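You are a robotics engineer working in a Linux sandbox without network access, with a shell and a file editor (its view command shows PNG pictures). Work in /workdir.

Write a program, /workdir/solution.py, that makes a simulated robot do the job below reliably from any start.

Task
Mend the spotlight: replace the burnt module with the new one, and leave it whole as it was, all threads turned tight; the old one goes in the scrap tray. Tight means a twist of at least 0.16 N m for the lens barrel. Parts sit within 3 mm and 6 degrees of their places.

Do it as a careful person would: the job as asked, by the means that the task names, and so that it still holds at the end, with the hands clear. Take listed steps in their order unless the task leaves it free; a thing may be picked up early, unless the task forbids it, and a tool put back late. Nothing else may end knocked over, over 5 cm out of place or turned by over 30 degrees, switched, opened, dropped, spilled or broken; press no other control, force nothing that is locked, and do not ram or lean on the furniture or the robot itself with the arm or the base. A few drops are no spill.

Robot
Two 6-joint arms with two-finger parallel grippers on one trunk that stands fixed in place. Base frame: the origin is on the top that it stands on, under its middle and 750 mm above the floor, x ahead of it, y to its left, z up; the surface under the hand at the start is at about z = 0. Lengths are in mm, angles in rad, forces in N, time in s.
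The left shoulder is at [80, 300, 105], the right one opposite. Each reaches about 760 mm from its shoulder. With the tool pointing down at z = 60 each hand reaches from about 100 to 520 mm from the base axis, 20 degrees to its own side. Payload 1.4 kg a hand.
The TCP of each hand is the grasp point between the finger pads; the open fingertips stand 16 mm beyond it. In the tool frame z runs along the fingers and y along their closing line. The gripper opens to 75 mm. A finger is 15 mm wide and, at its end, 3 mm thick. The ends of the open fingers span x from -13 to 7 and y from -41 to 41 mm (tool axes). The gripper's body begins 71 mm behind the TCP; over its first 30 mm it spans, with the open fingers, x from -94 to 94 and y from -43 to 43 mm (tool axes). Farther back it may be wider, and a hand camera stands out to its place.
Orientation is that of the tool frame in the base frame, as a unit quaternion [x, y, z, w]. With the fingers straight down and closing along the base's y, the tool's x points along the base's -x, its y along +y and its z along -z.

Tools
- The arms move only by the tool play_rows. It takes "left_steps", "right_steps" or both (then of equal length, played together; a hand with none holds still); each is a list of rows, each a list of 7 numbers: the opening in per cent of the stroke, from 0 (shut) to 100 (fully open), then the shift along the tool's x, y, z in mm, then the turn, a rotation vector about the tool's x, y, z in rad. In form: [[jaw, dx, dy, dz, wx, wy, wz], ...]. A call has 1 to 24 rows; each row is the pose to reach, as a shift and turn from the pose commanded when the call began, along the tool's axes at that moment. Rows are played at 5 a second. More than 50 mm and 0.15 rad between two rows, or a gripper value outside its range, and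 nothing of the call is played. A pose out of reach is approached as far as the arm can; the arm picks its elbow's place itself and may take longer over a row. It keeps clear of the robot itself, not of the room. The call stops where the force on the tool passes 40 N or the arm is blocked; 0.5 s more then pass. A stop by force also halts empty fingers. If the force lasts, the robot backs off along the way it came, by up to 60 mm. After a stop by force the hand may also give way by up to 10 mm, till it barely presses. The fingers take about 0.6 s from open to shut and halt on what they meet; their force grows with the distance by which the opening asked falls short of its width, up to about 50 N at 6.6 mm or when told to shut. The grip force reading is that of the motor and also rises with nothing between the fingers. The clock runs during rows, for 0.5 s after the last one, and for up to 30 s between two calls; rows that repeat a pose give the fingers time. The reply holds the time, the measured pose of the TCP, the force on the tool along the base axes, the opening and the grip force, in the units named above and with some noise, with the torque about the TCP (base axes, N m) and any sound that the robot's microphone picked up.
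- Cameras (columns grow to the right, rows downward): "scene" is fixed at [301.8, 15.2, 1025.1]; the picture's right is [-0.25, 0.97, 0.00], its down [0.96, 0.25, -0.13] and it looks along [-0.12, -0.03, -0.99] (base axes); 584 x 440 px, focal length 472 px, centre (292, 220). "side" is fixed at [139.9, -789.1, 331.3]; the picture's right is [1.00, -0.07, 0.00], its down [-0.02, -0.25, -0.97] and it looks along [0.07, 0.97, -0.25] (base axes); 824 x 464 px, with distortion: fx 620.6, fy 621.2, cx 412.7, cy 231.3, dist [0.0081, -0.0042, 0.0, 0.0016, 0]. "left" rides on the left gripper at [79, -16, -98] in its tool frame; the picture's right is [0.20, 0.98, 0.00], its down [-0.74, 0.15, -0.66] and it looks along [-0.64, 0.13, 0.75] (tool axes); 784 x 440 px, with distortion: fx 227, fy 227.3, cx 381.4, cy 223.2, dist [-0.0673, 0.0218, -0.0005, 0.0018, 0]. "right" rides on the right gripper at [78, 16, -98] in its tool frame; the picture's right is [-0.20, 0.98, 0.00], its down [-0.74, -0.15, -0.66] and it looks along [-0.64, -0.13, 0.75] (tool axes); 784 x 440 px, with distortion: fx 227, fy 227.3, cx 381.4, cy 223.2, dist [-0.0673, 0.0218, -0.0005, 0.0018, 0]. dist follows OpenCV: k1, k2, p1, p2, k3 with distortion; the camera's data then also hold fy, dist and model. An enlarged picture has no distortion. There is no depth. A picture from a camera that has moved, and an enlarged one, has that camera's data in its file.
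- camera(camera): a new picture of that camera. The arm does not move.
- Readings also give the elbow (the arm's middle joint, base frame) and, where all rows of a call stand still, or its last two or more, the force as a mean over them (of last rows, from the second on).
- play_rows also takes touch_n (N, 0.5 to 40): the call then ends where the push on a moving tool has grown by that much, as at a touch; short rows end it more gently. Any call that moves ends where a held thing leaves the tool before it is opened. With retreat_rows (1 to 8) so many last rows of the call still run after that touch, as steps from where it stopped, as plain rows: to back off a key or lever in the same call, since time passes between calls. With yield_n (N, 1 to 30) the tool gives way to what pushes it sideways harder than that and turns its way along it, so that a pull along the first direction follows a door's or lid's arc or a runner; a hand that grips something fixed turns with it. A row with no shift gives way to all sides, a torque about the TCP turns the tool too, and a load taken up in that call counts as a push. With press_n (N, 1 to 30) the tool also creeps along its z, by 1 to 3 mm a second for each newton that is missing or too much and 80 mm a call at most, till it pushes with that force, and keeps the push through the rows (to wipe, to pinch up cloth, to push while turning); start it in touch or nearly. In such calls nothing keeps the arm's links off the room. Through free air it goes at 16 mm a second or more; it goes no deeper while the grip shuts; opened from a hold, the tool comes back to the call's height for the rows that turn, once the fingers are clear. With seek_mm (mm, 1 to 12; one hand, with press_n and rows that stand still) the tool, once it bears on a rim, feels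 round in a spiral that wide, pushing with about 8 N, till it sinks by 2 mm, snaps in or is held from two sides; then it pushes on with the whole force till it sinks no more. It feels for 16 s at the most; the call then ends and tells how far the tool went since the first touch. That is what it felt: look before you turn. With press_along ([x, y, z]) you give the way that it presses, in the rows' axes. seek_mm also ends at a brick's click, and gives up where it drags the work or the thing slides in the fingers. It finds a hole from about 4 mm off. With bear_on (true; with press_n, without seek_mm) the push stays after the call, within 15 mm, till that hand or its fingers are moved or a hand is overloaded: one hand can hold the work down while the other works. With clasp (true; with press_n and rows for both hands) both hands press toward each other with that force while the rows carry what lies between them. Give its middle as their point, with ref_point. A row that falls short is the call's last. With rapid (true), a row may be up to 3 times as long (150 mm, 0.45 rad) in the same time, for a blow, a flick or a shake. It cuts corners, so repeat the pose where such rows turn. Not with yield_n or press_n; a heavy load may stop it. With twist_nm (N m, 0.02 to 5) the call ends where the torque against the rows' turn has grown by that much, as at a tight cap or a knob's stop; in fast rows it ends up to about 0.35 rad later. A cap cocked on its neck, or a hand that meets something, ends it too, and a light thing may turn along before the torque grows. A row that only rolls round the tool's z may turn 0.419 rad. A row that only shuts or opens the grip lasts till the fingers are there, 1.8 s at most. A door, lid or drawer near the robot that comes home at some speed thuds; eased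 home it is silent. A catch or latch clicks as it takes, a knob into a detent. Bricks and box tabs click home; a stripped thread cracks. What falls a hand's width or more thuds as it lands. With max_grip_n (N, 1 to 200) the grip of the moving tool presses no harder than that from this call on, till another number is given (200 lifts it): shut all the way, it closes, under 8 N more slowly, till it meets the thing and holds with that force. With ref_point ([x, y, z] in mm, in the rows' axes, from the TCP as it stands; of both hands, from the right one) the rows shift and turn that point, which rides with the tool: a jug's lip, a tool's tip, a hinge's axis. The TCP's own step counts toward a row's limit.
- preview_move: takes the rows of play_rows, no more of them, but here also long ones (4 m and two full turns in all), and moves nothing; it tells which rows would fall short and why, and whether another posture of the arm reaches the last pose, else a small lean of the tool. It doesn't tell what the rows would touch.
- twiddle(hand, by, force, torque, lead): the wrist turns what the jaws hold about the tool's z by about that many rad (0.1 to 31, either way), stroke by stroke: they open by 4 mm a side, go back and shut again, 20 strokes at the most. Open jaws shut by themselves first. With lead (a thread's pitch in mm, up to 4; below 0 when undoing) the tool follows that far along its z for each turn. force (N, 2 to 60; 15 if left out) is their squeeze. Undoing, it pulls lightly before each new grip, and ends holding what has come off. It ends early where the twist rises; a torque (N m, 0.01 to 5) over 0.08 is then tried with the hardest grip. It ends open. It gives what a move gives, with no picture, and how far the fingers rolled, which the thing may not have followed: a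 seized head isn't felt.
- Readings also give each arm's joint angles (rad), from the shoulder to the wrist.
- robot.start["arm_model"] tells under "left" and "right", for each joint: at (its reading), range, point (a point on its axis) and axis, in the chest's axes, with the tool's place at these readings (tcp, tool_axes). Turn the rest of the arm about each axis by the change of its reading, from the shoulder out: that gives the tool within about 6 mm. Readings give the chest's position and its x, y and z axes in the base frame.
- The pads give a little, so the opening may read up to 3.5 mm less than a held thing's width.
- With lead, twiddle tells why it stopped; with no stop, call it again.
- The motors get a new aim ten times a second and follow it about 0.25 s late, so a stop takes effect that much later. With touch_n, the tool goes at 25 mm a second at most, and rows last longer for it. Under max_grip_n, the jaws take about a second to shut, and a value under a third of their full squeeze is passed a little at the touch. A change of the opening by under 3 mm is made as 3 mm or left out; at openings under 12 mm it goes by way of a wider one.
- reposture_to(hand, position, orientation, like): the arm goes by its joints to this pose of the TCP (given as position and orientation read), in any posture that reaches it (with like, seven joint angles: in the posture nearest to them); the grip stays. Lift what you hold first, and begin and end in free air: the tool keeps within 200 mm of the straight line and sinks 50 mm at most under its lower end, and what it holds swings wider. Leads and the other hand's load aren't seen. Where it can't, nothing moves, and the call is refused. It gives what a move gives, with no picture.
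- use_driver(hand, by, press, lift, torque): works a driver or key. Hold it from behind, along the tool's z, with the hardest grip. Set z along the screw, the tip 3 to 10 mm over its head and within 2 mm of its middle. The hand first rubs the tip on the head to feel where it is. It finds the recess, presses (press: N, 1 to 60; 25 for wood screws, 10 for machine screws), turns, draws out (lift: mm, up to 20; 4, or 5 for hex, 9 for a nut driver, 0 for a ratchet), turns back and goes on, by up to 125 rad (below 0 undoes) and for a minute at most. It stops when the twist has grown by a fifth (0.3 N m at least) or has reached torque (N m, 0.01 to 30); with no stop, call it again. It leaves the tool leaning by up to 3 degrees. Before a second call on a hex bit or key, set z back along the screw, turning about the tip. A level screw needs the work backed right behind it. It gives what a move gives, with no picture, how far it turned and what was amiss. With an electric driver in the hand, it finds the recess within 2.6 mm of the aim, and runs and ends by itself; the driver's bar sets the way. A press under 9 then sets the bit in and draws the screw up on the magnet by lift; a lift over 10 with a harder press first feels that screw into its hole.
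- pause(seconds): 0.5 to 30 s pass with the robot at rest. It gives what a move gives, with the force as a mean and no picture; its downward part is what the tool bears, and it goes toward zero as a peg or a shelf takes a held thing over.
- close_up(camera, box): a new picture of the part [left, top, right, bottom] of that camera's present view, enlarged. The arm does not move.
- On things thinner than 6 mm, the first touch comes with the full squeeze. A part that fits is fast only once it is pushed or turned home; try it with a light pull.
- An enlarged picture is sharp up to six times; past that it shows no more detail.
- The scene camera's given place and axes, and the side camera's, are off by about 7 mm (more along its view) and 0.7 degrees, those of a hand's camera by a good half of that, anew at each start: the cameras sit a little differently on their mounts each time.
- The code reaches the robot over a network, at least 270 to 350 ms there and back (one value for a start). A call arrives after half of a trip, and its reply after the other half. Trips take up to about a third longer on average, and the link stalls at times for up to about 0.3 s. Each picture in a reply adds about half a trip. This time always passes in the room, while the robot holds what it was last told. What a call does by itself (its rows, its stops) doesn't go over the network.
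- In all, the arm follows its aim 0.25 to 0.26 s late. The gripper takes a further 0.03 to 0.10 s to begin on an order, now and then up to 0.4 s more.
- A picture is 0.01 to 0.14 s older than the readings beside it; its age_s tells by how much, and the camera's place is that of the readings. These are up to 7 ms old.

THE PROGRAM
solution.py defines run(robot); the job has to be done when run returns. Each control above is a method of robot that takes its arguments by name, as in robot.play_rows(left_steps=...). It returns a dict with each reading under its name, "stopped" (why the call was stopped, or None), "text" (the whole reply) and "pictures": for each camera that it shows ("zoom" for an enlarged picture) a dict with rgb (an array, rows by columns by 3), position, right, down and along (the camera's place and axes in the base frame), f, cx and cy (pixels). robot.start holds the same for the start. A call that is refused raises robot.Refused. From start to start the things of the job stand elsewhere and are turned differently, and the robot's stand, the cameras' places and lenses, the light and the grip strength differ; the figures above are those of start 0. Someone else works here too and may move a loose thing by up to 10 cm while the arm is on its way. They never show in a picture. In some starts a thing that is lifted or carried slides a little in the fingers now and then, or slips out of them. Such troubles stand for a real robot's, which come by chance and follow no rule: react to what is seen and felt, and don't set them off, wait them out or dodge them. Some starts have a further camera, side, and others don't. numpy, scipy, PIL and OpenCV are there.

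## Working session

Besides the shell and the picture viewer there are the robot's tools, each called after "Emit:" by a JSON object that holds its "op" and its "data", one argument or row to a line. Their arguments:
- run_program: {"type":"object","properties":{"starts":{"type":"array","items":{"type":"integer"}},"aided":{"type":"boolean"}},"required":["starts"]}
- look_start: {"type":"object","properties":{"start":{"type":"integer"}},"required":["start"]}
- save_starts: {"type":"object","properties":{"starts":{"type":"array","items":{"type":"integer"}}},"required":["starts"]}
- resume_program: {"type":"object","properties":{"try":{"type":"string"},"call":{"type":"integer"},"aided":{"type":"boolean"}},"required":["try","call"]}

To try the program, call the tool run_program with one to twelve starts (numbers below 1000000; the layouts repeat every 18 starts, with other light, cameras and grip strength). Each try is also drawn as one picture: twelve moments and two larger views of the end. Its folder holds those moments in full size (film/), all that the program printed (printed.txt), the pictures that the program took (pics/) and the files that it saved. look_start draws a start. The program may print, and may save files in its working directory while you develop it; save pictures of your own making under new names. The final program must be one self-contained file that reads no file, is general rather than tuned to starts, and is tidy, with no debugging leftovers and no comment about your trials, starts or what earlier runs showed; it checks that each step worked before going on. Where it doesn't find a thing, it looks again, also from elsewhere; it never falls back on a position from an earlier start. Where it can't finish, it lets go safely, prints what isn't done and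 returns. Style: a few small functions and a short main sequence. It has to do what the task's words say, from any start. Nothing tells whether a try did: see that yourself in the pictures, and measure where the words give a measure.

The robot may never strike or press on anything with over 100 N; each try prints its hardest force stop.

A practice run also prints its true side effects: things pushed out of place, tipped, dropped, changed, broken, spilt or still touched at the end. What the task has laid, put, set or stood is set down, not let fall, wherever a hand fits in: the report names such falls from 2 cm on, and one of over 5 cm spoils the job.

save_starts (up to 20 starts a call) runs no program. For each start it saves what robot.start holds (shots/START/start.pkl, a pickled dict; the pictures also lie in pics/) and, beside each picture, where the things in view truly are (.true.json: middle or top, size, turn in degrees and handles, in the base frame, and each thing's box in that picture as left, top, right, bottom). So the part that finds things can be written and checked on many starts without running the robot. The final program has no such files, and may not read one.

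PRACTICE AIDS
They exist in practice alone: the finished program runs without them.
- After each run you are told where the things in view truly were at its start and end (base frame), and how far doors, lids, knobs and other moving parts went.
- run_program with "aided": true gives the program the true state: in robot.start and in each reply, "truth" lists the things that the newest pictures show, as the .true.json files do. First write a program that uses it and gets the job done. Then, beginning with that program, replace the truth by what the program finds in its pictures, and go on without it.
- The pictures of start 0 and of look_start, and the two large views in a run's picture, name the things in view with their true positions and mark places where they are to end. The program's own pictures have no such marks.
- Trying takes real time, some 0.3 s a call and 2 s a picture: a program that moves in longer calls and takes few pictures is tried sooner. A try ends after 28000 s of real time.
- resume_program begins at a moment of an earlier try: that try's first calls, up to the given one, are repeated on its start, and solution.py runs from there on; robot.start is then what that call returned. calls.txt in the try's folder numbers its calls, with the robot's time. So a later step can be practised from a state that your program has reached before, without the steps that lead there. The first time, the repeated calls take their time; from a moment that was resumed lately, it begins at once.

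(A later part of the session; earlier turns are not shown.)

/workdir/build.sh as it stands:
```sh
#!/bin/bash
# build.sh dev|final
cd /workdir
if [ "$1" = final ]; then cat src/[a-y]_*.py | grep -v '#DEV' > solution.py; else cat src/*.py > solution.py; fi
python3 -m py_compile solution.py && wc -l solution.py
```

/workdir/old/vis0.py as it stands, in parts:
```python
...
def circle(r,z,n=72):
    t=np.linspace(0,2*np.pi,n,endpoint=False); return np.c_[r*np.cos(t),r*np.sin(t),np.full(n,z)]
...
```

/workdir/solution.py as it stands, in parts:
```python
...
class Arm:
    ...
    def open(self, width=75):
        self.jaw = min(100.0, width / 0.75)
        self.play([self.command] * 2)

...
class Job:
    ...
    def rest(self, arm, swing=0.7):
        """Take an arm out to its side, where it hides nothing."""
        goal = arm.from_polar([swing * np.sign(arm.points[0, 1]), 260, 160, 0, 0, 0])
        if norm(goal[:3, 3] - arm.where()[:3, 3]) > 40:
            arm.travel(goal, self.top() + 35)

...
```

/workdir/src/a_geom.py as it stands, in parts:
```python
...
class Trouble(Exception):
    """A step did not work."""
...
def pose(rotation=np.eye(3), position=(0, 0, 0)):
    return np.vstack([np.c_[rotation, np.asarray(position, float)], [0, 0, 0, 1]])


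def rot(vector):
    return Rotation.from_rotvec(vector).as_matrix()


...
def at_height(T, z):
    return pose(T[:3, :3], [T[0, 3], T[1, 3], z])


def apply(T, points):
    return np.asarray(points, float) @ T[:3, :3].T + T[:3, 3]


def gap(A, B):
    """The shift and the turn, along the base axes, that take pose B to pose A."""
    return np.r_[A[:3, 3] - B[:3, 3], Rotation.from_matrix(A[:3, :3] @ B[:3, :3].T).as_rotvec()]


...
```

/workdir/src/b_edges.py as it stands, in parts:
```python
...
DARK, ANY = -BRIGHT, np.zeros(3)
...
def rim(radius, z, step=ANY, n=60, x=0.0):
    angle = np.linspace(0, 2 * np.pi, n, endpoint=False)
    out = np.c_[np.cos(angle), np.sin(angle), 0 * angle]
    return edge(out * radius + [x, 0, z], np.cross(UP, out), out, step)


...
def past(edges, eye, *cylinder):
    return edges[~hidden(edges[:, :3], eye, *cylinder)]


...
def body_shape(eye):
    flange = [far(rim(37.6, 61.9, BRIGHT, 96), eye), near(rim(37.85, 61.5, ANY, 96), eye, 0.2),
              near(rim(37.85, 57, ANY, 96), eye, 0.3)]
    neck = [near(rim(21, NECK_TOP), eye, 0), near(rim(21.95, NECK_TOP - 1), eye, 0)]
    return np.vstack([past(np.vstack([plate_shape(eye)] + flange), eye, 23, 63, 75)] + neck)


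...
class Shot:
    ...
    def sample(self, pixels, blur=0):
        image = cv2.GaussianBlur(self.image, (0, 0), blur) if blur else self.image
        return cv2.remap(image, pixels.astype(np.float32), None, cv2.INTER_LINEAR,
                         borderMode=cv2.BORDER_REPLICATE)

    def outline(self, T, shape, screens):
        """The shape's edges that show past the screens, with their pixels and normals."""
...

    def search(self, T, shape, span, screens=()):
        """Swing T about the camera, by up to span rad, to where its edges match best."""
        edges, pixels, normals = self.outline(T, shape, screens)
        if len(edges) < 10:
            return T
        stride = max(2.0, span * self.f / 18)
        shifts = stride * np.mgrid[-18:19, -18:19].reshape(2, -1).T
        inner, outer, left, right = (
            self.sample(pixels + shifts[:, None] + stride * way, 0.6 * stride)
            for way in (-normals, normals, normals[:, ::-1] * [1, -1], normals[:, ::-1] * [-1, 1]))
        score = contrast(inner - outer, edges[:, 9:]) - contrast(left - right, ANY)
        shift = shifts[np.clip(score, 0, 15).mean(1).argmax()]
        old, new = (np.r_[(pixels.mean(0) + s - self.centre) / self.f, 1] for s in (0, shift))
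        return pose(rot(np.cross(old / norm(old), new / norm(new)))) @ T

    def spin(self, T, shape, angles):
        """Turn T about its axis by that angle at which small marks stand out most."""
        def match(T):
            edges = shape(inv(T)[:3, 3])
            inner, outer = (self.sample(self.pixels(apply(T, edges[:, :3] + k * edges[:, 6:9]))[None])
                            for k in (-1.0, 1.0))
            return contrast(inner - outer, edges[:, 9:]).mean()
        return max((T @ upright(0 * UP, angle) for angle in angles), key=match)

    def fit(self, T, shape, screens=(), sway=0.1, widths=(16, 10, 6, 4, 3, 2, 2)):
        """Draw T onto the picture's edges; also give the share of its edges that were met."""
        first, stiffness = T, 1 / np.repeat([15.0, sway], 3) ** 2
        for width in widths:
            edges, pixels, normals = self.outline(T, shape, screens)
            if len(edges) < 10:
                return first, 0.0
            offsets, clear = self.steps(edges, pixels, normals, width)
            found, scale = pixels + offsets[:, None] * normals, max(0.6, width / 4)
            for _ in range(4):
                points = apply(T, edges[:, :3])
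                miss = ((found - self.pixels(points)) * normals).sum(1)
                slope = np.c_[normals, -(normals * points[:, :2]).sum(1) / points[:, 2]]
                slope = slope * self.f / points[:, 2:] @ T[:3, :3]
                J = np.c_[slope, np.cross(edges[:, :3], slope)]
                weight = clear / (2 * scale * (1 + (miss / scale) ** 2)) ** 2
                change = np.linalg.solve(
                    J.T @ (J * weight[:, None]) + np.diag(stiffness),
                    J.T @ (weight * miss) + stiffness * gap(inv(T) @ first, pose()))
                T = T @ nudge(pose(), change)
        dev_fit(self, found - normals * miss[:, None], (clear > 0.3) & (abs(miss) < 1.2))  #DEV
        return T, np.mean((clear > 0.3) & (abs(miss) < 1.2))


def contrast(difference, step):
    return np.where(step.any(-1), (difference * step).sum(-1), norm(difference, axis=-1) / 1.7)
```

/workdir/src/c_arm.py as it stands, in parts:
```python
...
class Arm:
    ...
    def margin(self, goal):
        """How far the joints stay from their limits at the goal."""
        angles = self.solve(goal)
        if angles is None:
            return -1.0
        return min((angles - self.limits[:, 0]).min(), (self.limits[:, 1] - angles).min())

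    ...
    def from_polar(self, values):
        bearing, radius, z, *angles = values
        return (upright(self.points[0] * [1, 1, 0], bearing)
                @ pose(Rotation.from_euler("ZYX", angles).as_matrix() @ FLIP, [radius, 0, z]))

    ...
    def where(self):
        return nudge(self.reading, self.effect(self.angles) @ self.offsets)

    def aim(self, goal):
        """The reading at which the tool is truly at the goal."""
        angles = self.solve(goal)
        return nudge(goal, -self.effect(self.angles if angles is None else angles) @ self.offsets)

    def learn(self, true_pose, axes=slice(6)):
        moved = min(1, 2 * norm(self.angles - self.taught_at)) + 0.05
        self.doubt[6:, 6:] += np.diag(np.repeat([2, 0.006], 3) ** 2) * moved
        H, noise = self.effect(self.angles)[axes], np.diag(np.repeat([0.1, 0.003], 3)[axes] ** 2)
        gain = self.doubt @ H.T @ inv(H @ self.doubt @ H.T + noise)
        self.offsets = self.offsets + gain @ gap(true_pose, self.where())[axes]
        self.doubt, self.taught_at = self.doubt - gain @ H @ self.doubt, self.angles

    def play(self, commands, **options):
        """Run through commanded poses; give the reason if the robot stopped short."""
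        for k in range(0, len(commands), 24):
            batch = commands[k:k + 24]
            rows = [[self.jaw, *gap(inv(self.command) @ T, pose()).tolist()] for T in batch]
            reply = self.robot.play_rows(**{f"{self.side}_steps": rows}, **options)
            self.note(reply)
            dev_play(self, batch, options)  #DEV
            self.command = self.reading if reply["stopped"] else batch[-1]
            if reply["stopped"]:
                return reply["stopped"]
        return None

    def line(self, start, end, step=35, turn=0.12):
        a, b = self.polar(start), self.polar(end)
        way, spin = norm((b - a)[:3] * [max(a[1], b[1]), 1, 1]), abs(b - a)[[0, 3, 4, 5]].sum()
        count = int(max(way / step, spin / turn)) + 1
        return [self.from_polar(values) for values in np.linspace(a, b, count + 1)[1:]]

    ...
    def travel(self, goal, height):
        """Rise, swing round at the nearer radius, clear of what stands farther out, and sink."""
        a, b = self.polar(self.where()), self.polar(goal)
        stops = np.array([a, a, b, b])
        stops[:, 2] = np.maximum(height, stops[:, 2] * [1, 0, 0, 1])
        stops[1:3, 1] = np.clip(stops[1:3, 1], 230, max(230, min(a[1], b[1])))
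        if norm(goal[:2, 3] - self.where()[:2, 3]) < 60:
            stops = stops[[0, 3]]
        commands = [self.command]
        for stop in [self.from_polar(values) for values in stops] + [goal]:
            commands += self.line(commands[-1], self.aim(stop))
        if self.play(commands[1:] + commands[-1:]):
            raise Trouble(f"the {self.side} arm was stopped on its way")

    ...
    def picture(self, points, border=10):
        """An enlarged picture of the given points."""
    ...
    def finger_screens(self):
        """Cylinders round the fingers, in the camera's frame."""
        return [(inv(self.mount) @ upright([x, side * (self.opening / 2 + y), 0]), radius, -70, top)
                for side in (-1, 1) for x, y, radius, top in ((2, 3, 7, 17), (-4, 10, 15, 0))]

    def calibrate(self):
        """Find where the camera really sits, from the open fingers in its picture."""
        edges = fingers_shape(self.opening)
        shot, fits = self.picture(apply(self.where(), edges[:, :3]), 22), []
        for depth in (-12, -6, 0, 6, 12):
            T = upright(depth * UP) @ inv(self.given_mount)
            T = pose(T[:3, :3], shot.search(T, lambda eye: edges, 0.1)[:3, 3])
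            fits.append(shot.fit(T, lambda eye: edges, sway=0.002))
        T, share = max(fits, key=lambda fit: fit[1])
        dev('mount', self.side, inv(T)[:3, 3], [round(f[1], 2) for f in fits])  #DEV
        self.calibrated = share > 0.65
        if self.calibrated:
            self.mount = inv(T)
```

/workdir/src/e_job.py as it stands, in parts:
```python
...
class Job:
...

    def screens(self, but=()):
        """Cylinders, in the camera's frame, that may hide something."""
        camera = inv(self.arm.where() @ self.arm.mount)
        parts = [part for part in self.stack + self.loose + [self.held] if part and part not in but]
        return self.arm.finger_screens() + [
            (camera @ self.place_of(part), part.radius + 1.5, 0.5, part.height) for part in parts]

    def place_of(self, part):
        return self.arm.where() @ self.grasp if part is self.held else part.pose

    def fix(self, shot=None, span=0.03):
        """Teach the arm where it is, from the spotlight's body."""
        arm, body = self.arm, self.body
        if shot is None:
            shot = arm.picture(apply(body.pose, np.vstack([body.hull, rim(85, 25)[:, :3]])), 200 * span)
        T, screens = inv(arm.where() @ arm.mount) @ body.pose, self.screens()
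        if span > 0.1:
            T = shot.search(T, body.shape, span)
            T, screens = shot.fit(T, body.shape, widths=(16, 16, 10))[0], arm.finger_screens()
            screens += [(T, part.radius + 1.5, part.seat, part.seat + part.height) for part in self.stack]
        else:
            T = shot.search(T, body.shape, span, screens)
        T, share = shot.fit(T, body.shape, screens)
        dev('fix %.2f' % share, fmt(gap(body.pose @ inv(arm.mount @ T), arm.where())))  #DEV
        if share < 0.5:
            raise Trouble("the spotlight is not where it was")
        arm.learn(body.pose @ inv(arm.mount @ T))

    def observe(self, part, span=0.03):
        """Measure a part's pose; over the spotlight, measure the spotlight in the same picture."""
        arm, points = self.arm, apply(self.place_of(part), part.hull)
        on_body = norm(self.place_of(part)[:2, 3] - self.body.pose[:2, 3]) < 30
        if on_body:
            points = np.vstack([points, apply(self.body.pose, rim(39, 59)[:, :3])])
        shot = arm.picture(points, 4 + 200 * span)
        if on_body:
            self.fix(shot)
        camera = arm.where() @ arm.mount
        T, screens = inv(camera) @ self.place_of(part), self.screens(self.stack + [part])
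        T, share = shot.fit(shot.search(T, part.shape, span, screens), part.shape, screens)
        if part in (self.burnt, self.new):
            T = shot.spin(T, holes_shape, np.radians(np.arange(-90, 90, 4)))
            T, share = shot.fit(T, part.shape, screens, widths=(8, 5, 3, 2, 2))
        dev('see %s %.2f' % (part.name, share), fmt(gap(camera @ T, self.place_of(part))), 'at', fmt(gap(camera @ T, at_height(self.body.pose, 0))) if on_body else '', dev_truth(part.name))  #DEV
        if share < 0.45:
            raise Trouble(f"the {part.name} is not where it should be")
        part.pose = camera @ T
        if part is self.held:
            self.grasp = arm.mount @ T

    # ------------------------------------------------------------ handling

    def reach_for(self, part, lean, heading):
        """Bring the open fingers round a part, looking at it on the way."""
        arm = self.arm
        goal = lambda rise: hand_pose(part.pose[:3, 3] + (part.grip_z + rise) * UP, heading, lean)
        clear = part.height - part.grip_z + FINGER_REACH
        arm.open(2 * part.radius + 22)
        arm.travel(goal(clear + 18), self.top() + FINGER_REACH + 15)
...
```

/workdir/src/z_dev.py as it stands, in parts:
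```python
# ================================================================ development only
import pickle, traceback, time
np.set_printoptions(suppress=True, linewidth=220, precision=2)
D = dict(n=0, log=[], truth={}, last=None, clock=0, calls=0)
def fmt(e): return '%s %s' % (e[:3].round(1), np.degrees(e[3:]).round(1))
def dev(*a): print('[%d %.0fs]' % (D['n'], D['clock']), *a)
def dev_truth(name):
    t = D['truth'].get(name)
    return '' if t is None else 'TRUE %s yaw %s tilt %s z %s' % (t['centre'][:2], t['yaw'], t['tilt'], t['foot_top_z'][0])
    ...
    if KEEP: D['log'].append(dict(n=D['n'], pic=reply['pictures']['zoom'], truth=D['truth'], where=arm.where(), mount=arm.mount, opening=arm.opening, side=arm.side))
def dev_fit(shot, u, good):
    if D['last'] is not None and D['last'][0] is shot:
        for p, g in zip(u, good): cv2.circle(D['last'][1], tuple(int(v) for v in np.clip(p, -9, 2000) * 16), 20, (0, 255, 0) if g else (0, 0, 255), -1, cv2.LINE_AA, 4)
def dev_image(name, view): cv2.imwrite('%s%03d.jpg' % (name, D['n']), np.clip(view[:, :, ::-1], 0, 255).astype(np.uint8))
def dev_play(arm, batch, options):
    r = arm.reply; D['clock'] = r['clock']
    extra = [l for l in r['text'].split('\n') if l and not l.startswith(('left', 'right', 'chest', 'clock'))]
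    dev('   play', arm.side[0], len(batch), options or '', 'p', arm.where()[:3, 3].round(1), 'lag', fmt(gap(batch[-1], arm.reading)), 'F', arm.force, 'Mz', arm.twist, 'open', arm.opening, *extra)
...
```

Emit:
{"op": "run_program", "data": {
  "starts": [6],
  "aided": true
}}

```text
start 6: the program ran to its end; ended at 21 s after 16 calls; force stops 0; side effects: none; picture: runs/010_start6/film.png
truly, at the start (base frame, mm): spotlight body middle [264.0, -79.0, 41.0], turned -87.0 degrees; new module middle [294.0, -197.0, 9.0], turned -170.0 degrees; reflector cup middle [264.0, -79.0, 96.0], turned -87.0 degrees; lens barrel middle [264.0, -79.0, 91.0], turned -87.0 degrees; burnt module middle [264.0, -79.0, 83.0], turned -87.0 degrees; scrap top [255.0, 140.0, 4.0], turned -87.0 degrees; scrap tray middle [255.0, 140.0, 14.0], turned -87.0 degrees; leaflet middle [565.0, 14.0, 133.0], turned -104.0 degrees; blue tote middle [625.0, -550.0, 50.0], turned -91.0 degrees
truly, at the end (base frame, mm): spotlight body middle [264.0, -79.0, 41.0], turned -87.0 degrees; new module middle [294.0, -197.0, 9.0], turned -170.0 degrees; reflector cup middle [264.0, -79.0, 96.0], turned -87.0 degrees; lens barrel middle [264.0, -79.0, 91.0], turned -87.0 degrees; burnt module middle [264.0, -79.0, 83.0], turned -87.0 degrees; scrap top [255.0, 140.0, 4.0], turned -87.0 degrees; scrap tray middle [255.0, 140.0, 14.0], turned -87.0 degrees; leaflet middle [565.0, 14.0, 133.0], turned -104.0 degrees; blue tote middle [625.0, -550.0, 50.0], turned -91.0 degrees
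.1, 0.2, -0.6] Mz 0.0 open 75.0
[0 2s]    play l 15  p [393.9 295.1 148.9] lag [-134.8  172.4   11.1] [ 0.8 -0.8 39.9] F [-2.0, -0.5, -0.2] Mz -0.03 open 75.0
[0 2s] find new module 0.9444754 [ 302. -188.    0.] [187.44 180.17 147.34]
[0 2s] plan lens barrel [(np.float64(0.59), 'right', 20, 47), (np.float64(0.56), 'right', 20, 32), (np.float64(0.56), 'right', 20, 62)]
[0 5s]    play r 21  p [ 399.9 -281.   145.1] lag [-140.8 -186.5   14.9] [ -0.8  -0.8 -42.2] F [0.8, 0.7, 0.3] Mz -0.01 open 75.0
[0 6s]    play r 2  p [ 399.8 -280.9  145.1] lag [-140.7 -186.6   14.9] [ -0.7  -1.  -42.3] F [-0.7, -1.0, -0.7] Mz 0.03 open 75.0
[1 6s] mount right [ 89.85  15.45 -98.95] [np.float64(0.34), np.float64(0.34), np.float64(0.39), np.float64(0.81), np.float64(0.81)]
[1 6s] sweep [ -8.4  101.61]
[1 8s]    play r 22  p [ 403.  -263.8  143. ] lag [-132.7  186.    12. ] [  9.  -19.6  40.8] F [0.3, 0.3, 0.4] Mz -0.02 open 75.0
[2 8s] fix 0.98 [-1.2 -7.4  1.9] [-0.1 -1.5  2. ]
[2 10s]    play r 24  p [ 402.4 -273.6  143.2] lag [-87.8 143.3  11.1] [ 10.5 -11.8  66.1] F [-1.7, 0.2, -0.6] Mz 0.0 open 75.0
[2 12s]    play r 8  p [ 428.7 -220.5  133.5] lag [-155.2  140.3   21. ] [ 11.  -11.8  66.8] F [-1.3, 0.0, 1.1] Mz 0.01 open 75.0
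[3 12s] fix 0.98 [ 3.7  0.3 -2.5] [-0.4 -0.6 -0.4]
[3 14s]    play r 2  p [ 432.5 -220.1  131. ] lag [-155.3  140.3   21. ] [ 11.  -11.8  66.8] F [-1.2, -0.2, -0.7] Mz -0.01 open 75.0
[3 16s]    play r 24  p [ 425.2 -300.2  130.7] lag [-92.8 135.7  21.6] [  2.9 -11.5   9.2] F [0.3, -0.1, 1.4] Mz 0.01 open 75.0
[3 20s]    play r 14  p [ 375.2 -206.9  137.7] lag [-106.4  128.4   17.4] [  3.2 -12.4   9.7] F [0.2, -0.3, 0.0] Mz 0.0 open 75.0
[4 20s] fix 1.00 [-0.9  2.3 -1.9] [0.8 0.7 0.6]
[5 20s] fix 1.00 [ 0.1  1.1 -0.5] [0.5 0.  0.2]
[5 20s] see lens barrel 0.00 [ 0. -0.  0.] [-0.  0. -0.] at [ 0. -0. 62.] [-0.  0. -0.] TRUE [264.0, -79.0] yaw -87.0 tilt 0 z 62.0
Traceback (most recent call last):
  File "solution.py", line 951, in run
    try: _run(robot)
         ~~~~^^^^^^^
  File "solution.py", line 899, in run
    job.unscrew()
    ~~~~~~~~~~~^^
  File "solution.py", line 848, in unscrew
    self.reach_for(barrel, lean, first)
    ~~~~~~~~~~~~~~^^^^^^^^^^^^^^^^^^^^^
  File "solution.py", line 736, in reach_for
    self.observe(part)
    ~~~~~~~~~~~~^^^^^^
  File "solution.py", line 720, in observe
    raise Trouble(f"the {part.name} is not where it should be")
<run_path>.Trouble: the lens barrel is not where it should be

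real 23.35968542098999
```

```bash
cd /workdir/runs/010_start6; cut -c1-700 calls.txt | head -8; head -3 printed.txt; cut -c1-400 ../008_start6/calls.txt | head -5; wc -l ../../src/*
```

```text
1 1.1 s play_rows
2 2.4 s play_rows
3 2.8 s close_up
4 4.8 s play_rows
5 6.1 s play_rows
6 6.4 s close_up
7 8.0 s play_rows
8 8.3 s close_up
[0 1s]    play r 15  p [ 395.5 -295.3  143.4] lag [-136.4 -172.2   16.6] [ -1.   -1.4 -39.4] F [-0.1, 0.2, -0.6] Mz 0.0 open 75.0
[0 2s]    play l 15  p [393.9 295.1 148.9] lag [-134.8  172.4   11.1] [ 0.8 -0.8 39.9] F [-2.0, -0.5, -0.2] Mz -0.03 open 75.0
[0 2s] find new module 0.9444754 [ 302. -188.    0.] [187.44 180.17 147.34]
1 0.2 s close_up
2 2.2 s play_rows
3 5.0 s play_rows
4 5.3 s close_up
5 8.4 s play_rows
   68 ../../src/a_geom.py
  216 ../../src/b_edges.py
  178 ../../src/c_arm.py
   83 ../../src/d_bench.py
  375 ../../src/e_job.py
   35 ../../src/z_dev.py
  955 total
```

```bash
cd /workdir; cat > s3.py <<'E'
exec(open('solution.py').read())
s=pickle.load(open(f'shots/6/start.pkl','rb'))
class R:
    start=s
    def play_rows(self,**k):
        for r in k['right_steps']: print(np.array(r))
        raise SystemExit
j=Job(R()); j.rest(j.arms[0])
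E
python3 s3.py; ls runs/010_start6/ runs/010_start6/film
```

```text
[100.     0.61   0.14 -18.04  -0.     0.    -0.  ]
[100.     1.23   0.28 -36.08  -0.     0.    -0.  ]
[100.    26.65  -0.36 -35.22  -0.     0.    -0.  ]
[100.    52.07  -1.   -34.36   0.     0.    -0.  ]
[100.    77.49  -1.64 -33.5   -0.     0.    -0.  ]
[100.    78.18 -28.11 -33.68  -0.    -0.01   0.1 ]
[100.    81.55 -54.37 -33.77  -0.    -0.01   0.2 ]
[100.    87.58 -80.15 -33.76  -0.    -0.02   0.29]
[ 100.     96.19 -105.18  -33.67   -0.01   -0.02    0.39]
[ 100.    107.3  -129.21  -33.48   -0.01   -0.03    0.49]
[ 100.    120.8  -151.98  -33.19   -0.     -0.03    0.59]
[ 100.    136.54 -173.26  -32.82   -0.     -0.04    0.69]
[ 100.    136.7  -173.23  -37.52   -0.     -0.04    0.69]
[ 100.    136.7  -173.23  -37.52   -0.     -0.04    0.69]
[ 100.    136.7  -173.23  -37.52   -0.     -0.04    0.69]
runs/010_start6/:
calls.txt
film
film.png
log.pkl
p001.jpg
p002.jpg
p003.jpg
p004.jpg
p005.jpg
pics
printed.txt
solution.py
survey000.jpg

runs/010_start6/film:
00_0s.png
01_0s.png
02_6s.png
03_6s.png
04_6s.png
05_12s.png
06_12s.png
07_20s.png
08_20s.png
09_20s.png
10_21s.png
11_21s.png
```

```bash
cd /workdir; python3 - <<'E'
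s=open('src/c_arm.py').read()
s=s.replace('''        for stop in [self.from_polar(values) for values in stops] + [goal]:
            commands += self.line(commands[-1], self.aim(stop))
''','''        for stop in [self.aim(self.from_polar(values)) for values in stops]:
            while self.margin(stop) < 0.03 and stop[2, 3] > height - 50:
                stop[2, 3] -= 5
            commands += self.line(commands[-1], stop)
        commands += self.line(commands[-1], self.aim(goal))
''')
s=s.replace('''            self.command = self.reading if reply["stopped"] else batch[-1]
            if reply["stopped"]:
                return reply["stopped"]
        return None
''','''            stopped = reply["stopped"] or norm(gap(batch[-1], self.reading)[:3]) > 25
            self.command = self.reading if stopped else batch[-1]
            if stopped:
                return True
        return False
''').replace("give the reason if the robot stopped short","tell whether the robot stopped short")
open('src/c_arm.py','w').write(s)
s=open('src/z_dev.py').read()
s=s.replace("if l and not l.startswith(('left', 'right', 'chest', 'clock'))]","if l and not re.match(r'(left|right)_(pos|ori|for|mom|open|fin|joi|elb)|chest|clock', l)]").replace("import pickle,","import re, pickle,")
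s=s.replace("precision=2)","precision=2, legacy='1.25')")
open('src/z_dev.py','w').write(s)
E
./build.sh dev
```

```text
959 solution.py
```

Emit:
{"op": "run_program", "data": {
  "starts": [6],
  "aided": true
}}

```text
start 6: the program ran to its end; ended at 17 s after 7 calls; force stops 0; side effects: none; picture: runs/011_start6/film.png
truly, at the start (base frame, mm): spotlight body middle [264.0, -79.0, 41.0], turned -87.0 degrees; new module middle [294.0, -197.0, 9.0], turned -170.0 degrees; reflector cup middle [264.0, -79.0, 96.0], turned -87.0 degrees; lens barrel middle [264.0, -79.0, 91.0], turned -87.0 degrees; burnt module middle [264.0, -79.0, 83.0], turned -87.0 degrees; scrap top [255.0, 140.0, 4.0], turned -87.0 degrees; scrap tray middle [255.0, 140.0, 14.0], turned -87.0 degrees; leaflet middle [565.0, 14.0, 133.0], turned -104.0 degrees; blue tote middle [625.0, -550.0, 50.0], turned -91.0 degrees
truly, at the end (base frame, mm): spotlight body middle [264.0, -79.0, 41.0], turned -87.0 degrees; new module middle [294.0, -197.0, 9.0], turned -170.0 degrees; reflector cup middle [264.0, -79.0, 96.0], turned -87.0 degrees; lens barrel middle [264.0, -79.0, 91.0], turned -87.0 degrees; burnt module middle [264.0, -79.0, 83.0], turned -87.0 degrees; scrap top [255.0, 140.0, 4.0], turned -87.0 degrees; scrap tray middle [255.0, 140.0, 14.0], turned -87.0 degrees; leaflet middle [565.0, 14.0, 133.0], turned -104.0 degrees
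[0 4s]    play r 14  p [ 259.  -466.1  154.9] lag [ 0.1 -1.4  5.1] [-0.6 -0.6  0.1] F [0.4, 0.0, -0.6] Mz 0.0 open 75.0 left_mean force: [-0.08, 0.13, -0.01] right_mean force: [-0.11, 0.34, -0.54] right joints allow a turn about the tool's z of: [2.094, -2.094]
[0 7s]    play l 14  p [259.3 466.8 157.4] lag [-0.2  0.7  2.6] [ 0.1 -0.2 -0. ] F [0.2, -0.9, -0.6] Mz 0.01 open 75.0 left_mean force: [-0.74, -0.53, -1.02] right_mean force: [0.24, 0.01, -0.89] left joints allow a turn about the tool's z of: [2.094, -2.094]
[0 7s] find new module 0.9660641 [ 302. -188.    0.] [191.65 185.09 151.96]
[0 7s] plan lens barrel [(0.59, 'right', 20, 46), (0.56, 'right', 20, 31), (0.56, 'right', 20, 61)]
[0 10s]    play r 2  p [ 258.9 -466.3  155.3] lag [ 0.2 -1.2  4.7] [-0.6 -0.6  0.1] F [0.7, -0.1, 0.3] Mz -0.01 open 75.0 left_mean force: [-0.14, -0.28, -0.39] right_mean force: [-0.08, 0.13, -0.36] right joints allow a turn about the tool's z of: [2.094, -2.094]
[1 10s] mount right [ 89.84  15.46 -98.93] [0.44, 0.44, 0.42, 0.8, 0.8]
[1 10s] sweep [ -8.67 101.34]
[1 16s]    play r 22  p [269.3 -80.5 153.4] lag [3.  2.7 1.6] [ 0.3 -0.6 -0.1] F [-1.1, -0.9, -1.1] Mz 0.01 open 75.0 left_mean force: [-0.07, -0.52, -0.99] right_mean force: [-0.69, -0.65, -0.94] right joints allow a turn about the tool's z of: [2.094, -2.094]
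[2 16s] fix 0.19 [ -3.6 -12.6   3.9] [-4.5  4.8 -1. ]
Traceback (most recent call last):
  File "solution.py", line 955, in run
    try: _run(robot)
         ~~~~^^^^^^^
  File "solution.py", line 903, in run
    job.unscrew()
    ~~~~~~~~~~~^^
  File "solution.py", line 851, in unscrew
    self.fix(span=0.25)
    ~~~~~~~~^^^^^^^^^^^
  File "solution.py", line 704, in fix
    raise Trouble("the spotlight is not where it was")
<run_path>.Trouble: the spotlight is not where it was

real 15.21733283996582
```

View /workdir/runs/011_start6/p002.jpg

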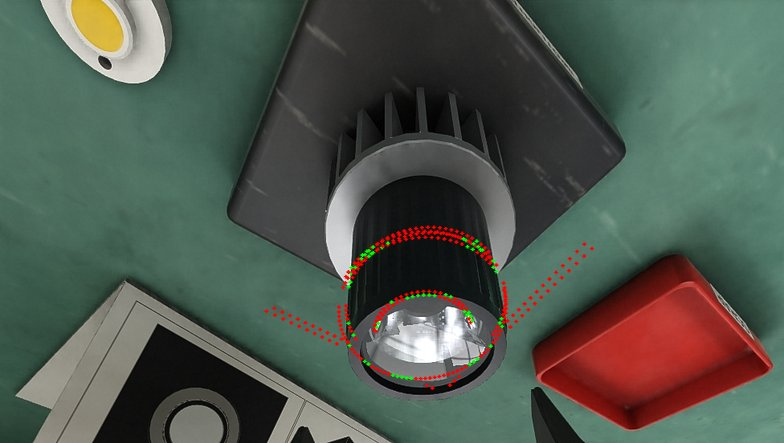

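```bash
cd /workdir; python3 - <<'E'
s=open('src/b_edges.py').read()
a=s.index('    def search(self'); b=s.index('    def spin(self')
s=s[:a]+'''    def guesses(self, T, shape, span, screens=()):
        """T swung about the camera, by up to span rad, to the places where its edges match best."""
        edges, pixels, normals = self.outline(T, shape, screens)
        if len(edges) < 10:
            return
        stride = max(2.0, span * self.f / 20)
        shifts = stride * np.mgrid[-20:21, -20:21].reshape(2, -1).T
        inner, outer, left, right = (
            self.sample(pixels + shifts[:, None] + stride * way, 0.6 * stride)
            for way in (-normals, normals, normals[:, ::-1] * [1, -1], normals[:, ::-1] * [-1, 1]))
        score = contrast(inner - outer, edges[:, 9:]) - contrast(left - right, ANY)
        score = np.clip(score, 0, 15).mean(1)
        for _ in range(3):
            shift = shifts[score.argmax()]
            score[norm(shifts - shift, axis=1) < 3.5 * stride] = 0
            old, new = (np.r_[(pixels.mean(0) + s - self.centre) / self.f, 1] for s in (0, shift))
            yield pose(rot(np.cross(old / norm(old), new / norm(new)))) @ T

    def find(self, T, shape, span, screens=(), sway=0.1):
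        """The best fit within span rad of T and about a tenth nearer or farther."""
        best = self.fit(T, shape, screens, sway)
        for scale in (1, 0.9, 1.1):
            for guess in self.guesses(pose(T[:3, :3], scale * T[:3, 3]), shape, span, screens):
                if best[1] > 0.8:
                    return best
                best = max(best, self.fit(guess, shape, screens, sway), key=lambda fit: fit[1])
        return best

'''+s[b:]
s=s.replace('''        return T, np.mean((clear > 0.3) & (abs(miss) < 1.2))''','''        return T, np.sum((clear > 0.3) & (abs(miss) < 1.2)) / max(len(edges), 60)''')
s=s.replace("dev_fit(self, found - normals * miss[:, None], (clear > 0.3) & (abs(miss) < 1.2))","dev_fit(self, T, found - normals * miss[:, None], (clear > 0.3) & (abs(miss) < 1.2))")
open('src/b_edges.py','w').write(s)
s=open('src/c_arm.py').read()
s=s.replace("shot.search(T, lambda eye: edges, 0.1)[:3, 3]","next(shot.guesses(T, lambda eye: edges, 0.1), T)[:3, 3]")
open('src/c_arm.py','w').write(s)
s=open('src/e_job.py').read()
a=s.index('    def screens(self'); b=s.index('    # ------------------------------------------------------------ handling')
s=s[:a]+'''    def place_of(self, part):
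        return self.arm.where() @ self.grasp if part is self.held else part.pose

    def screens(self, but=None):
        """The fingers and what they hold, as cylinders in the camera's frame."""
        screens, part = self.arm.finger_screens(), self.held
        if part and part is not but:
            screens.append((inv(self.arm.mount) @ self.grasp, part.radius + 1.5, -1, part.height))
        return screens

    def spotlight_shape(self, eye):
        edges = body_shape(eye)
        for part in self.stack:
            edges = past(edges, eye, part.radius + 1.5, part.seat + 0.5, part.seat + part.height + 4)
        return edges

    def fix(self, shot=None, span=0.04):
        """Teach the arm where it is, from the spotlight's body."""
        arm, body = self.arm, self.body
        if shot is None:
            shot = arm.picture(apply(body.pose, np.vstack([body.hull, rim(85, 25)[:, :3]])), 150 * span)
        T = inv(arm.where() @ arm.mount) @ body.pose
        T, share = shot.find(T, self.spotlight_shape, span, self.screens())
        dev_draw(T)  #DEV
        dev('fix %.2f' % share, fmt(gap(body.pose @ inv(arm.mount @ T), arm.where())))  #DEV
        if share < 0.5:
            raise Trouble("the spotlight is not where it was")
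        arm.learn(body.pose @ inv(arm.mount @ T))

    def observe(self, part, span=0.04):
        """Measure a part's pose; over the spotlight, measure the spotlight in the same picture."""
        arm, points = self.arm, apply(self.place_of(part), part.hull)
        on_body = norm(self.place_of(part)[:2, 3] - self.body.pose[:2, 3]) < 30
        if on_body:
            points = np.vstack([points, apply(self.body.pose, rim(39, 59)[:, :3])])
        shot = arm.picture(points, 200 * span)
        if on_body:
            self.fix(shot)
        camera, screens = arm.where() @ arm.mount, self.screens(but=part)
        T, share = shot.find(inv(camera) @ self.place_of(part), part.shape, span, screens)
        if part in (self.burnt, self.new):
            T = shot.spin(T, holes_shape, np.radians(np.arange(-90, 90, 4)))
            T, share = shot.fit(T, part.shape, screens, widths=(8, 5, 3, 2, 2))
        dev_draw(T)  #DEV
        dev('see %s %.2f' % (part.name, share), fmt(gap(camera @ T, self.place_of(part))), 'at ' + fmt(gap(camera @ T, at_height(self.body.pose, 0))) if on_body else '', dev_truth(part.name))  #DEV
        if share < 0.45:
            raise Trouble(f"the {part.name} is not where it should be")
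        part.pose = camera @ T
        if part is self.held:
            self.grasp = arm.mount @ T

'''+s[b:]
open('src/e_job.py','w').write(s)
s=open('src/z_dev.py').read()
a=s.index('def dev_fit'); b=s.index('def dev_image')
s=s[:a]+'''FITS = {}
def dev_fit(shot, T, u, good): FITS[T.tobytes()] = u, good
def dev_draw(T, im=None):
    if im is None: im = D['last'][1]
    for p, g in zip(*FITS.get(T.tobytes(), ((), ()))): cv2.circle(im, tuple(int(v) for v in np.clip(p, -9, 2000) * 16), 20, (0, 255, 0) if g else (0, 0, 255), -1, cv2.LINE_AA, 4)
    FITS.clear()
'''+s[b:]
s=s.replace("(pos|ori|for|mom|open|fin|joi|elb)|","(pos|ori|for|mom|open|fin|joi|elb|mean)|(left|right) joints allow|")
open('src/z_dev.py','w').write(s)
s=open('src/c_arm.py').read()
s=s.replace("        dev('mount',","        dev_draw(T)  #DEV\n        dev('mount',")
open('src/c_arm.py','w').write(s)
E
./build.sh dev; python3 - <<'E'
import pickle,glob
for f in sorted(glob.glob('/workdir/runs/00[3568]*/log.pkl')):
    L=pickle.load(open(f,'rb')); print(f,[e['name'] for e in L], L[0].keys())
E
nproc
```

```text
977 solution.py
/workdir/runs/003_start6/log.pkl ['h0', 'z0', 'h1', 'z1', 's1', 'h2', 'z2', 'h3', 'z3', 'h4', 'z4', 's4', 'h5', 'z5'] dict_keys(['name', 'pic', 'truth', 'T', 'q', 'opening'])
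/workdir/runs/005_start6/log.pkl ['f75', 'f30', 'f0', 'sidef', 'sides', 'z'] dict_keys(['name', 'pic', 'truth', 'T', 'q', 'opening'])
/workdir/runs/006_start14/log.pkl ['f75left', 'f35left', 'f75right', 'f35right', 's0', 'b0', 's1', 'b1', 's2', 'b2', 'm0', 'm1'] dict_keys(['name', 'pic', 'truth', 'T', 'q', 'opening'])
/workdir/runs/006_start17/log.pkl ['f75left', 'f35left', 'f75right', 'f35right', 's0', 'b0', 's1', 'b1', 's2', 'b2', 'm0', 'm1'] dict_keys(['name', 'pic', 'truth', 'T', 'q', 'opening'])
/workdir/runs/006_start4/log.pkl ['f75left', 'f35left', 'f75right', 'f35right', 's0', 'b0', 's1', 'b1', 's2', 'b2', 'm0', 'm1'] dict_keys(['name', 'pic', 'truth', 'T', 'q', 'opening'])
/workdir/runs/006_start9/log.pkl ['f75left', 'f35left', 'f75right', 'f35right', 's0', 'b0', 's1', 'b1', 's2', 'b2', 'm0', 'm1'] dict_keys(['name', 'pic', 'truth', 'T', 'q', 'opening'])
/workdir/runs/008_start6/log.pkl ['fingright', 'h0', 'h1', 'h2', 'st5', 'st6', 'st7', 'st8', 'st9', 'lifted', 'barrel_down', 'cup0', 'cupw0', 'cup1', 'cupw1', 'cup2', 'cup3', 'cup_grip', 'cup_up', 'cup_down', 'burnt0', 'burntw0', 'burnt1', 'burntw1', 'burnt2', 'burnt3', 'burnt_grip', 'burnt_up', 'burnt_down', 'pins0', 'pinsw0', 'pins1', 'pinsw1', 'pins2', 'pins3'] dict_keys(['name', 'pic', 'truth', 'cam', 'mount', 'q', 'read', 'opening'])
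2
```

Emit:
{"op": "run_program", "data": {
  "starts": [6],
  "aided": true
}}

```text
start 6: the program ran to its end; ended at 319 s after 170 calls; force stops 0; side effects: none; picture: runs/012_start6/film.png
truly, at the start (base frame, mm): spotlight body middle [264.0, -79.0, 41.0], turned -87.0 degrees; new module middle [294.0, -197.0, 9.0], turned -170.0 degrees; reflector cup middle [264.0, -79.0, 96.0], turned -87.0 degrees; lens barrel middle [264.0, -79.0, 91.0], turned -87.0 degrees; burnt module middle [264.0, -79.0, 83.0], turned -87.0 degrees; scrap top [255.0, 140.0, 4.0], turned -87.0 degrees; scrap tray middle [255.0, 140.0, 14.0], turned -87.0 degrees; leaflet middle [565.0, 14.0, 133.0], turned -104.0 degrees; blue tote middle [625.0, -550.0, 50.0], turned -91.0 degrees
truly, at the end (base frame, mm): spotlight body middle [264.0, -79.0, 41.0], turned -87.0 degrees; new module middle [264.0, -79.0, 83.0], turned 93.0 degrees; reflector cup middle [361.0, -309.0, 11.0], turned -137.0 degrees; lens barrel middle [396.0, -245.0, 29.0], turned -161.0 degrees; burnt module middle [250.0, 138.0, 13.0], turned -68.0 degrees; scrap top [255.0, 140.0, 4.0], turned -87.0 degrees; scrap tray middle [255.0, 140.0, 14.0], turned -87.0 degrees; blue tote middle [625.0, -550.0, 50.0], turned -91.0 degrees; leaflet middle [565.0, 14.0, 133.0], turned -104.0 degrees
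.0 tilt 0 z 84.0
[57 301s]    miss [ 0.8 -0.2  0.2] [ 0.2 -0.  -0. ]
[57 303s]    play r 2  p [271.5 -75.4 102.3] lag [ 0.9  0.1 -1.1] [ 1.  -0.6 -0.4] F [0.0, 0.7, 0.3] Mz 0.01 open 37.1
[58 303s] fix 0.97 [-0.1  0.1 -0.1] [0.  0.  0.1]
[58 303s] see new module 0.90 [ 0.  0. -0.] [ 0.  -0.   0.1] at [-0.5  0.3 83.7] [ -0.1  -0.2 -89.9] TRUE [264.0, -78.0] yaw 93.0 tilt 0 z 84.0
[58 303s]    miss [ 0.5 -0.3  0.3] [ 0.2  0.1 -0.1]
[58 306s]    play r 7 {'touch_n': 5} p [271.1 -74.7  92.5] lag [ 1.2 -0.4 -7.4] [ 0.7 -0.5 -0.4] F [0.1, 0.9, 0.1] Mz 0.02 open 37.1 stopped in row 7 (right hand): the force on the tool changed by as much as was asked; the commanded pose now lies on the row's line, as far along as the tool got
[59 306s] fix 0.98 [ 0.5 -0.8  0. ] [-0.  0. -0.]
[59 306s] see new module 0.89 [ 0.3 -0.1 -0.1] [-0.1  0.  -0.1] at [-0. -0. 74.] [  0.1  -0.2 -90.1] TRUE [264.0, -79.0] yaw 93.0 tilt 0 z 74.0
[59 308s]    play r 2  p [271.4 -75.3  92.6] lag [ 0.1 -0.1  0. ] [0. 0. 0.] F [0.0, 0.5, 0.3] Mz -0.01 open 54.1
[59 310s]    play r 4  p [270.7 -76.7 114.7] lag [0.8 1.2 5.4] [ 0.5 -0.4 -0. ] F [0.3, 0.5, -1.3] Mz 0.0 open 54.1
[60 310s] fix 0.98 [ 0.1  0.5 -0.2] [-0.  -0.  -0.1]
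[60 310s] see new module 0.97 [-0.  0. -0.] [0.1 0.  0.1] at [-0.1  0.  73.9] [  0.1  -0.2 -90. ] TRUE [264.0, -79.0] yaw 93.0 tilt 0 z 74.0
[60 310s] plan reflector cup [(0.74, 'right', 20, -5), (0.72, 'right', 20, -20), (0.72, 'right', 20, 10)]
[60 313s]    play r 2  p [270.9 -76.  114.8] lag [0.7 1.  5.1] [ 0.5 -0.4 -0. ] F [0.5, -1.5, 0.4] Mz 0.01 open 62.2
[60 318s]    play r 24  p [ 309.2 -324.8   59.6] lag [-0.6  1.5 -3. ] [0.5 0.7 0.6] F [1.2, 0.3, 1.1] Mz -0.05 open 62.2
[61 318s] see reflector cup 0.42 [37.5 15.8 14.9] [-1.6 -8.4  5.6]  TRUE [361.0, -309.0] yaw -137.0 tilt 0 z 0.0
Traceback (most recent call last):
  File "solution.py", line 973, in run
    try: _run(robot)
         ~~~~^^^^^^^
  File "solution.py", line 931, in run
    job.take(job.cup, at_height(job.body.pose, job.cup.seat))
    ~~~~~~~~^^^^^^^^^^^^^^^^^^^^^^^^^^^^^^^^^^^^^^^^^^^^^^^^^
  File "solution.py", line 781, in take
    self.reach_for(part, lean, heading)
    ~~~~~~~~~~~~~~^^^^^^^^^^^^^^^^^^^^^
  File "solution.py", line 757, in reach_for
    self.observe(part, 0.2)
    ~~~~~~~~~~~~^^^^^^^^^^^
  File "solution.py", line 739, in observe
    raise Trouble(f"the {part.name} is not where it should be")
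<run_path>.Trouble: the reflector cup is not where it should be

real 401.83414793014526
```

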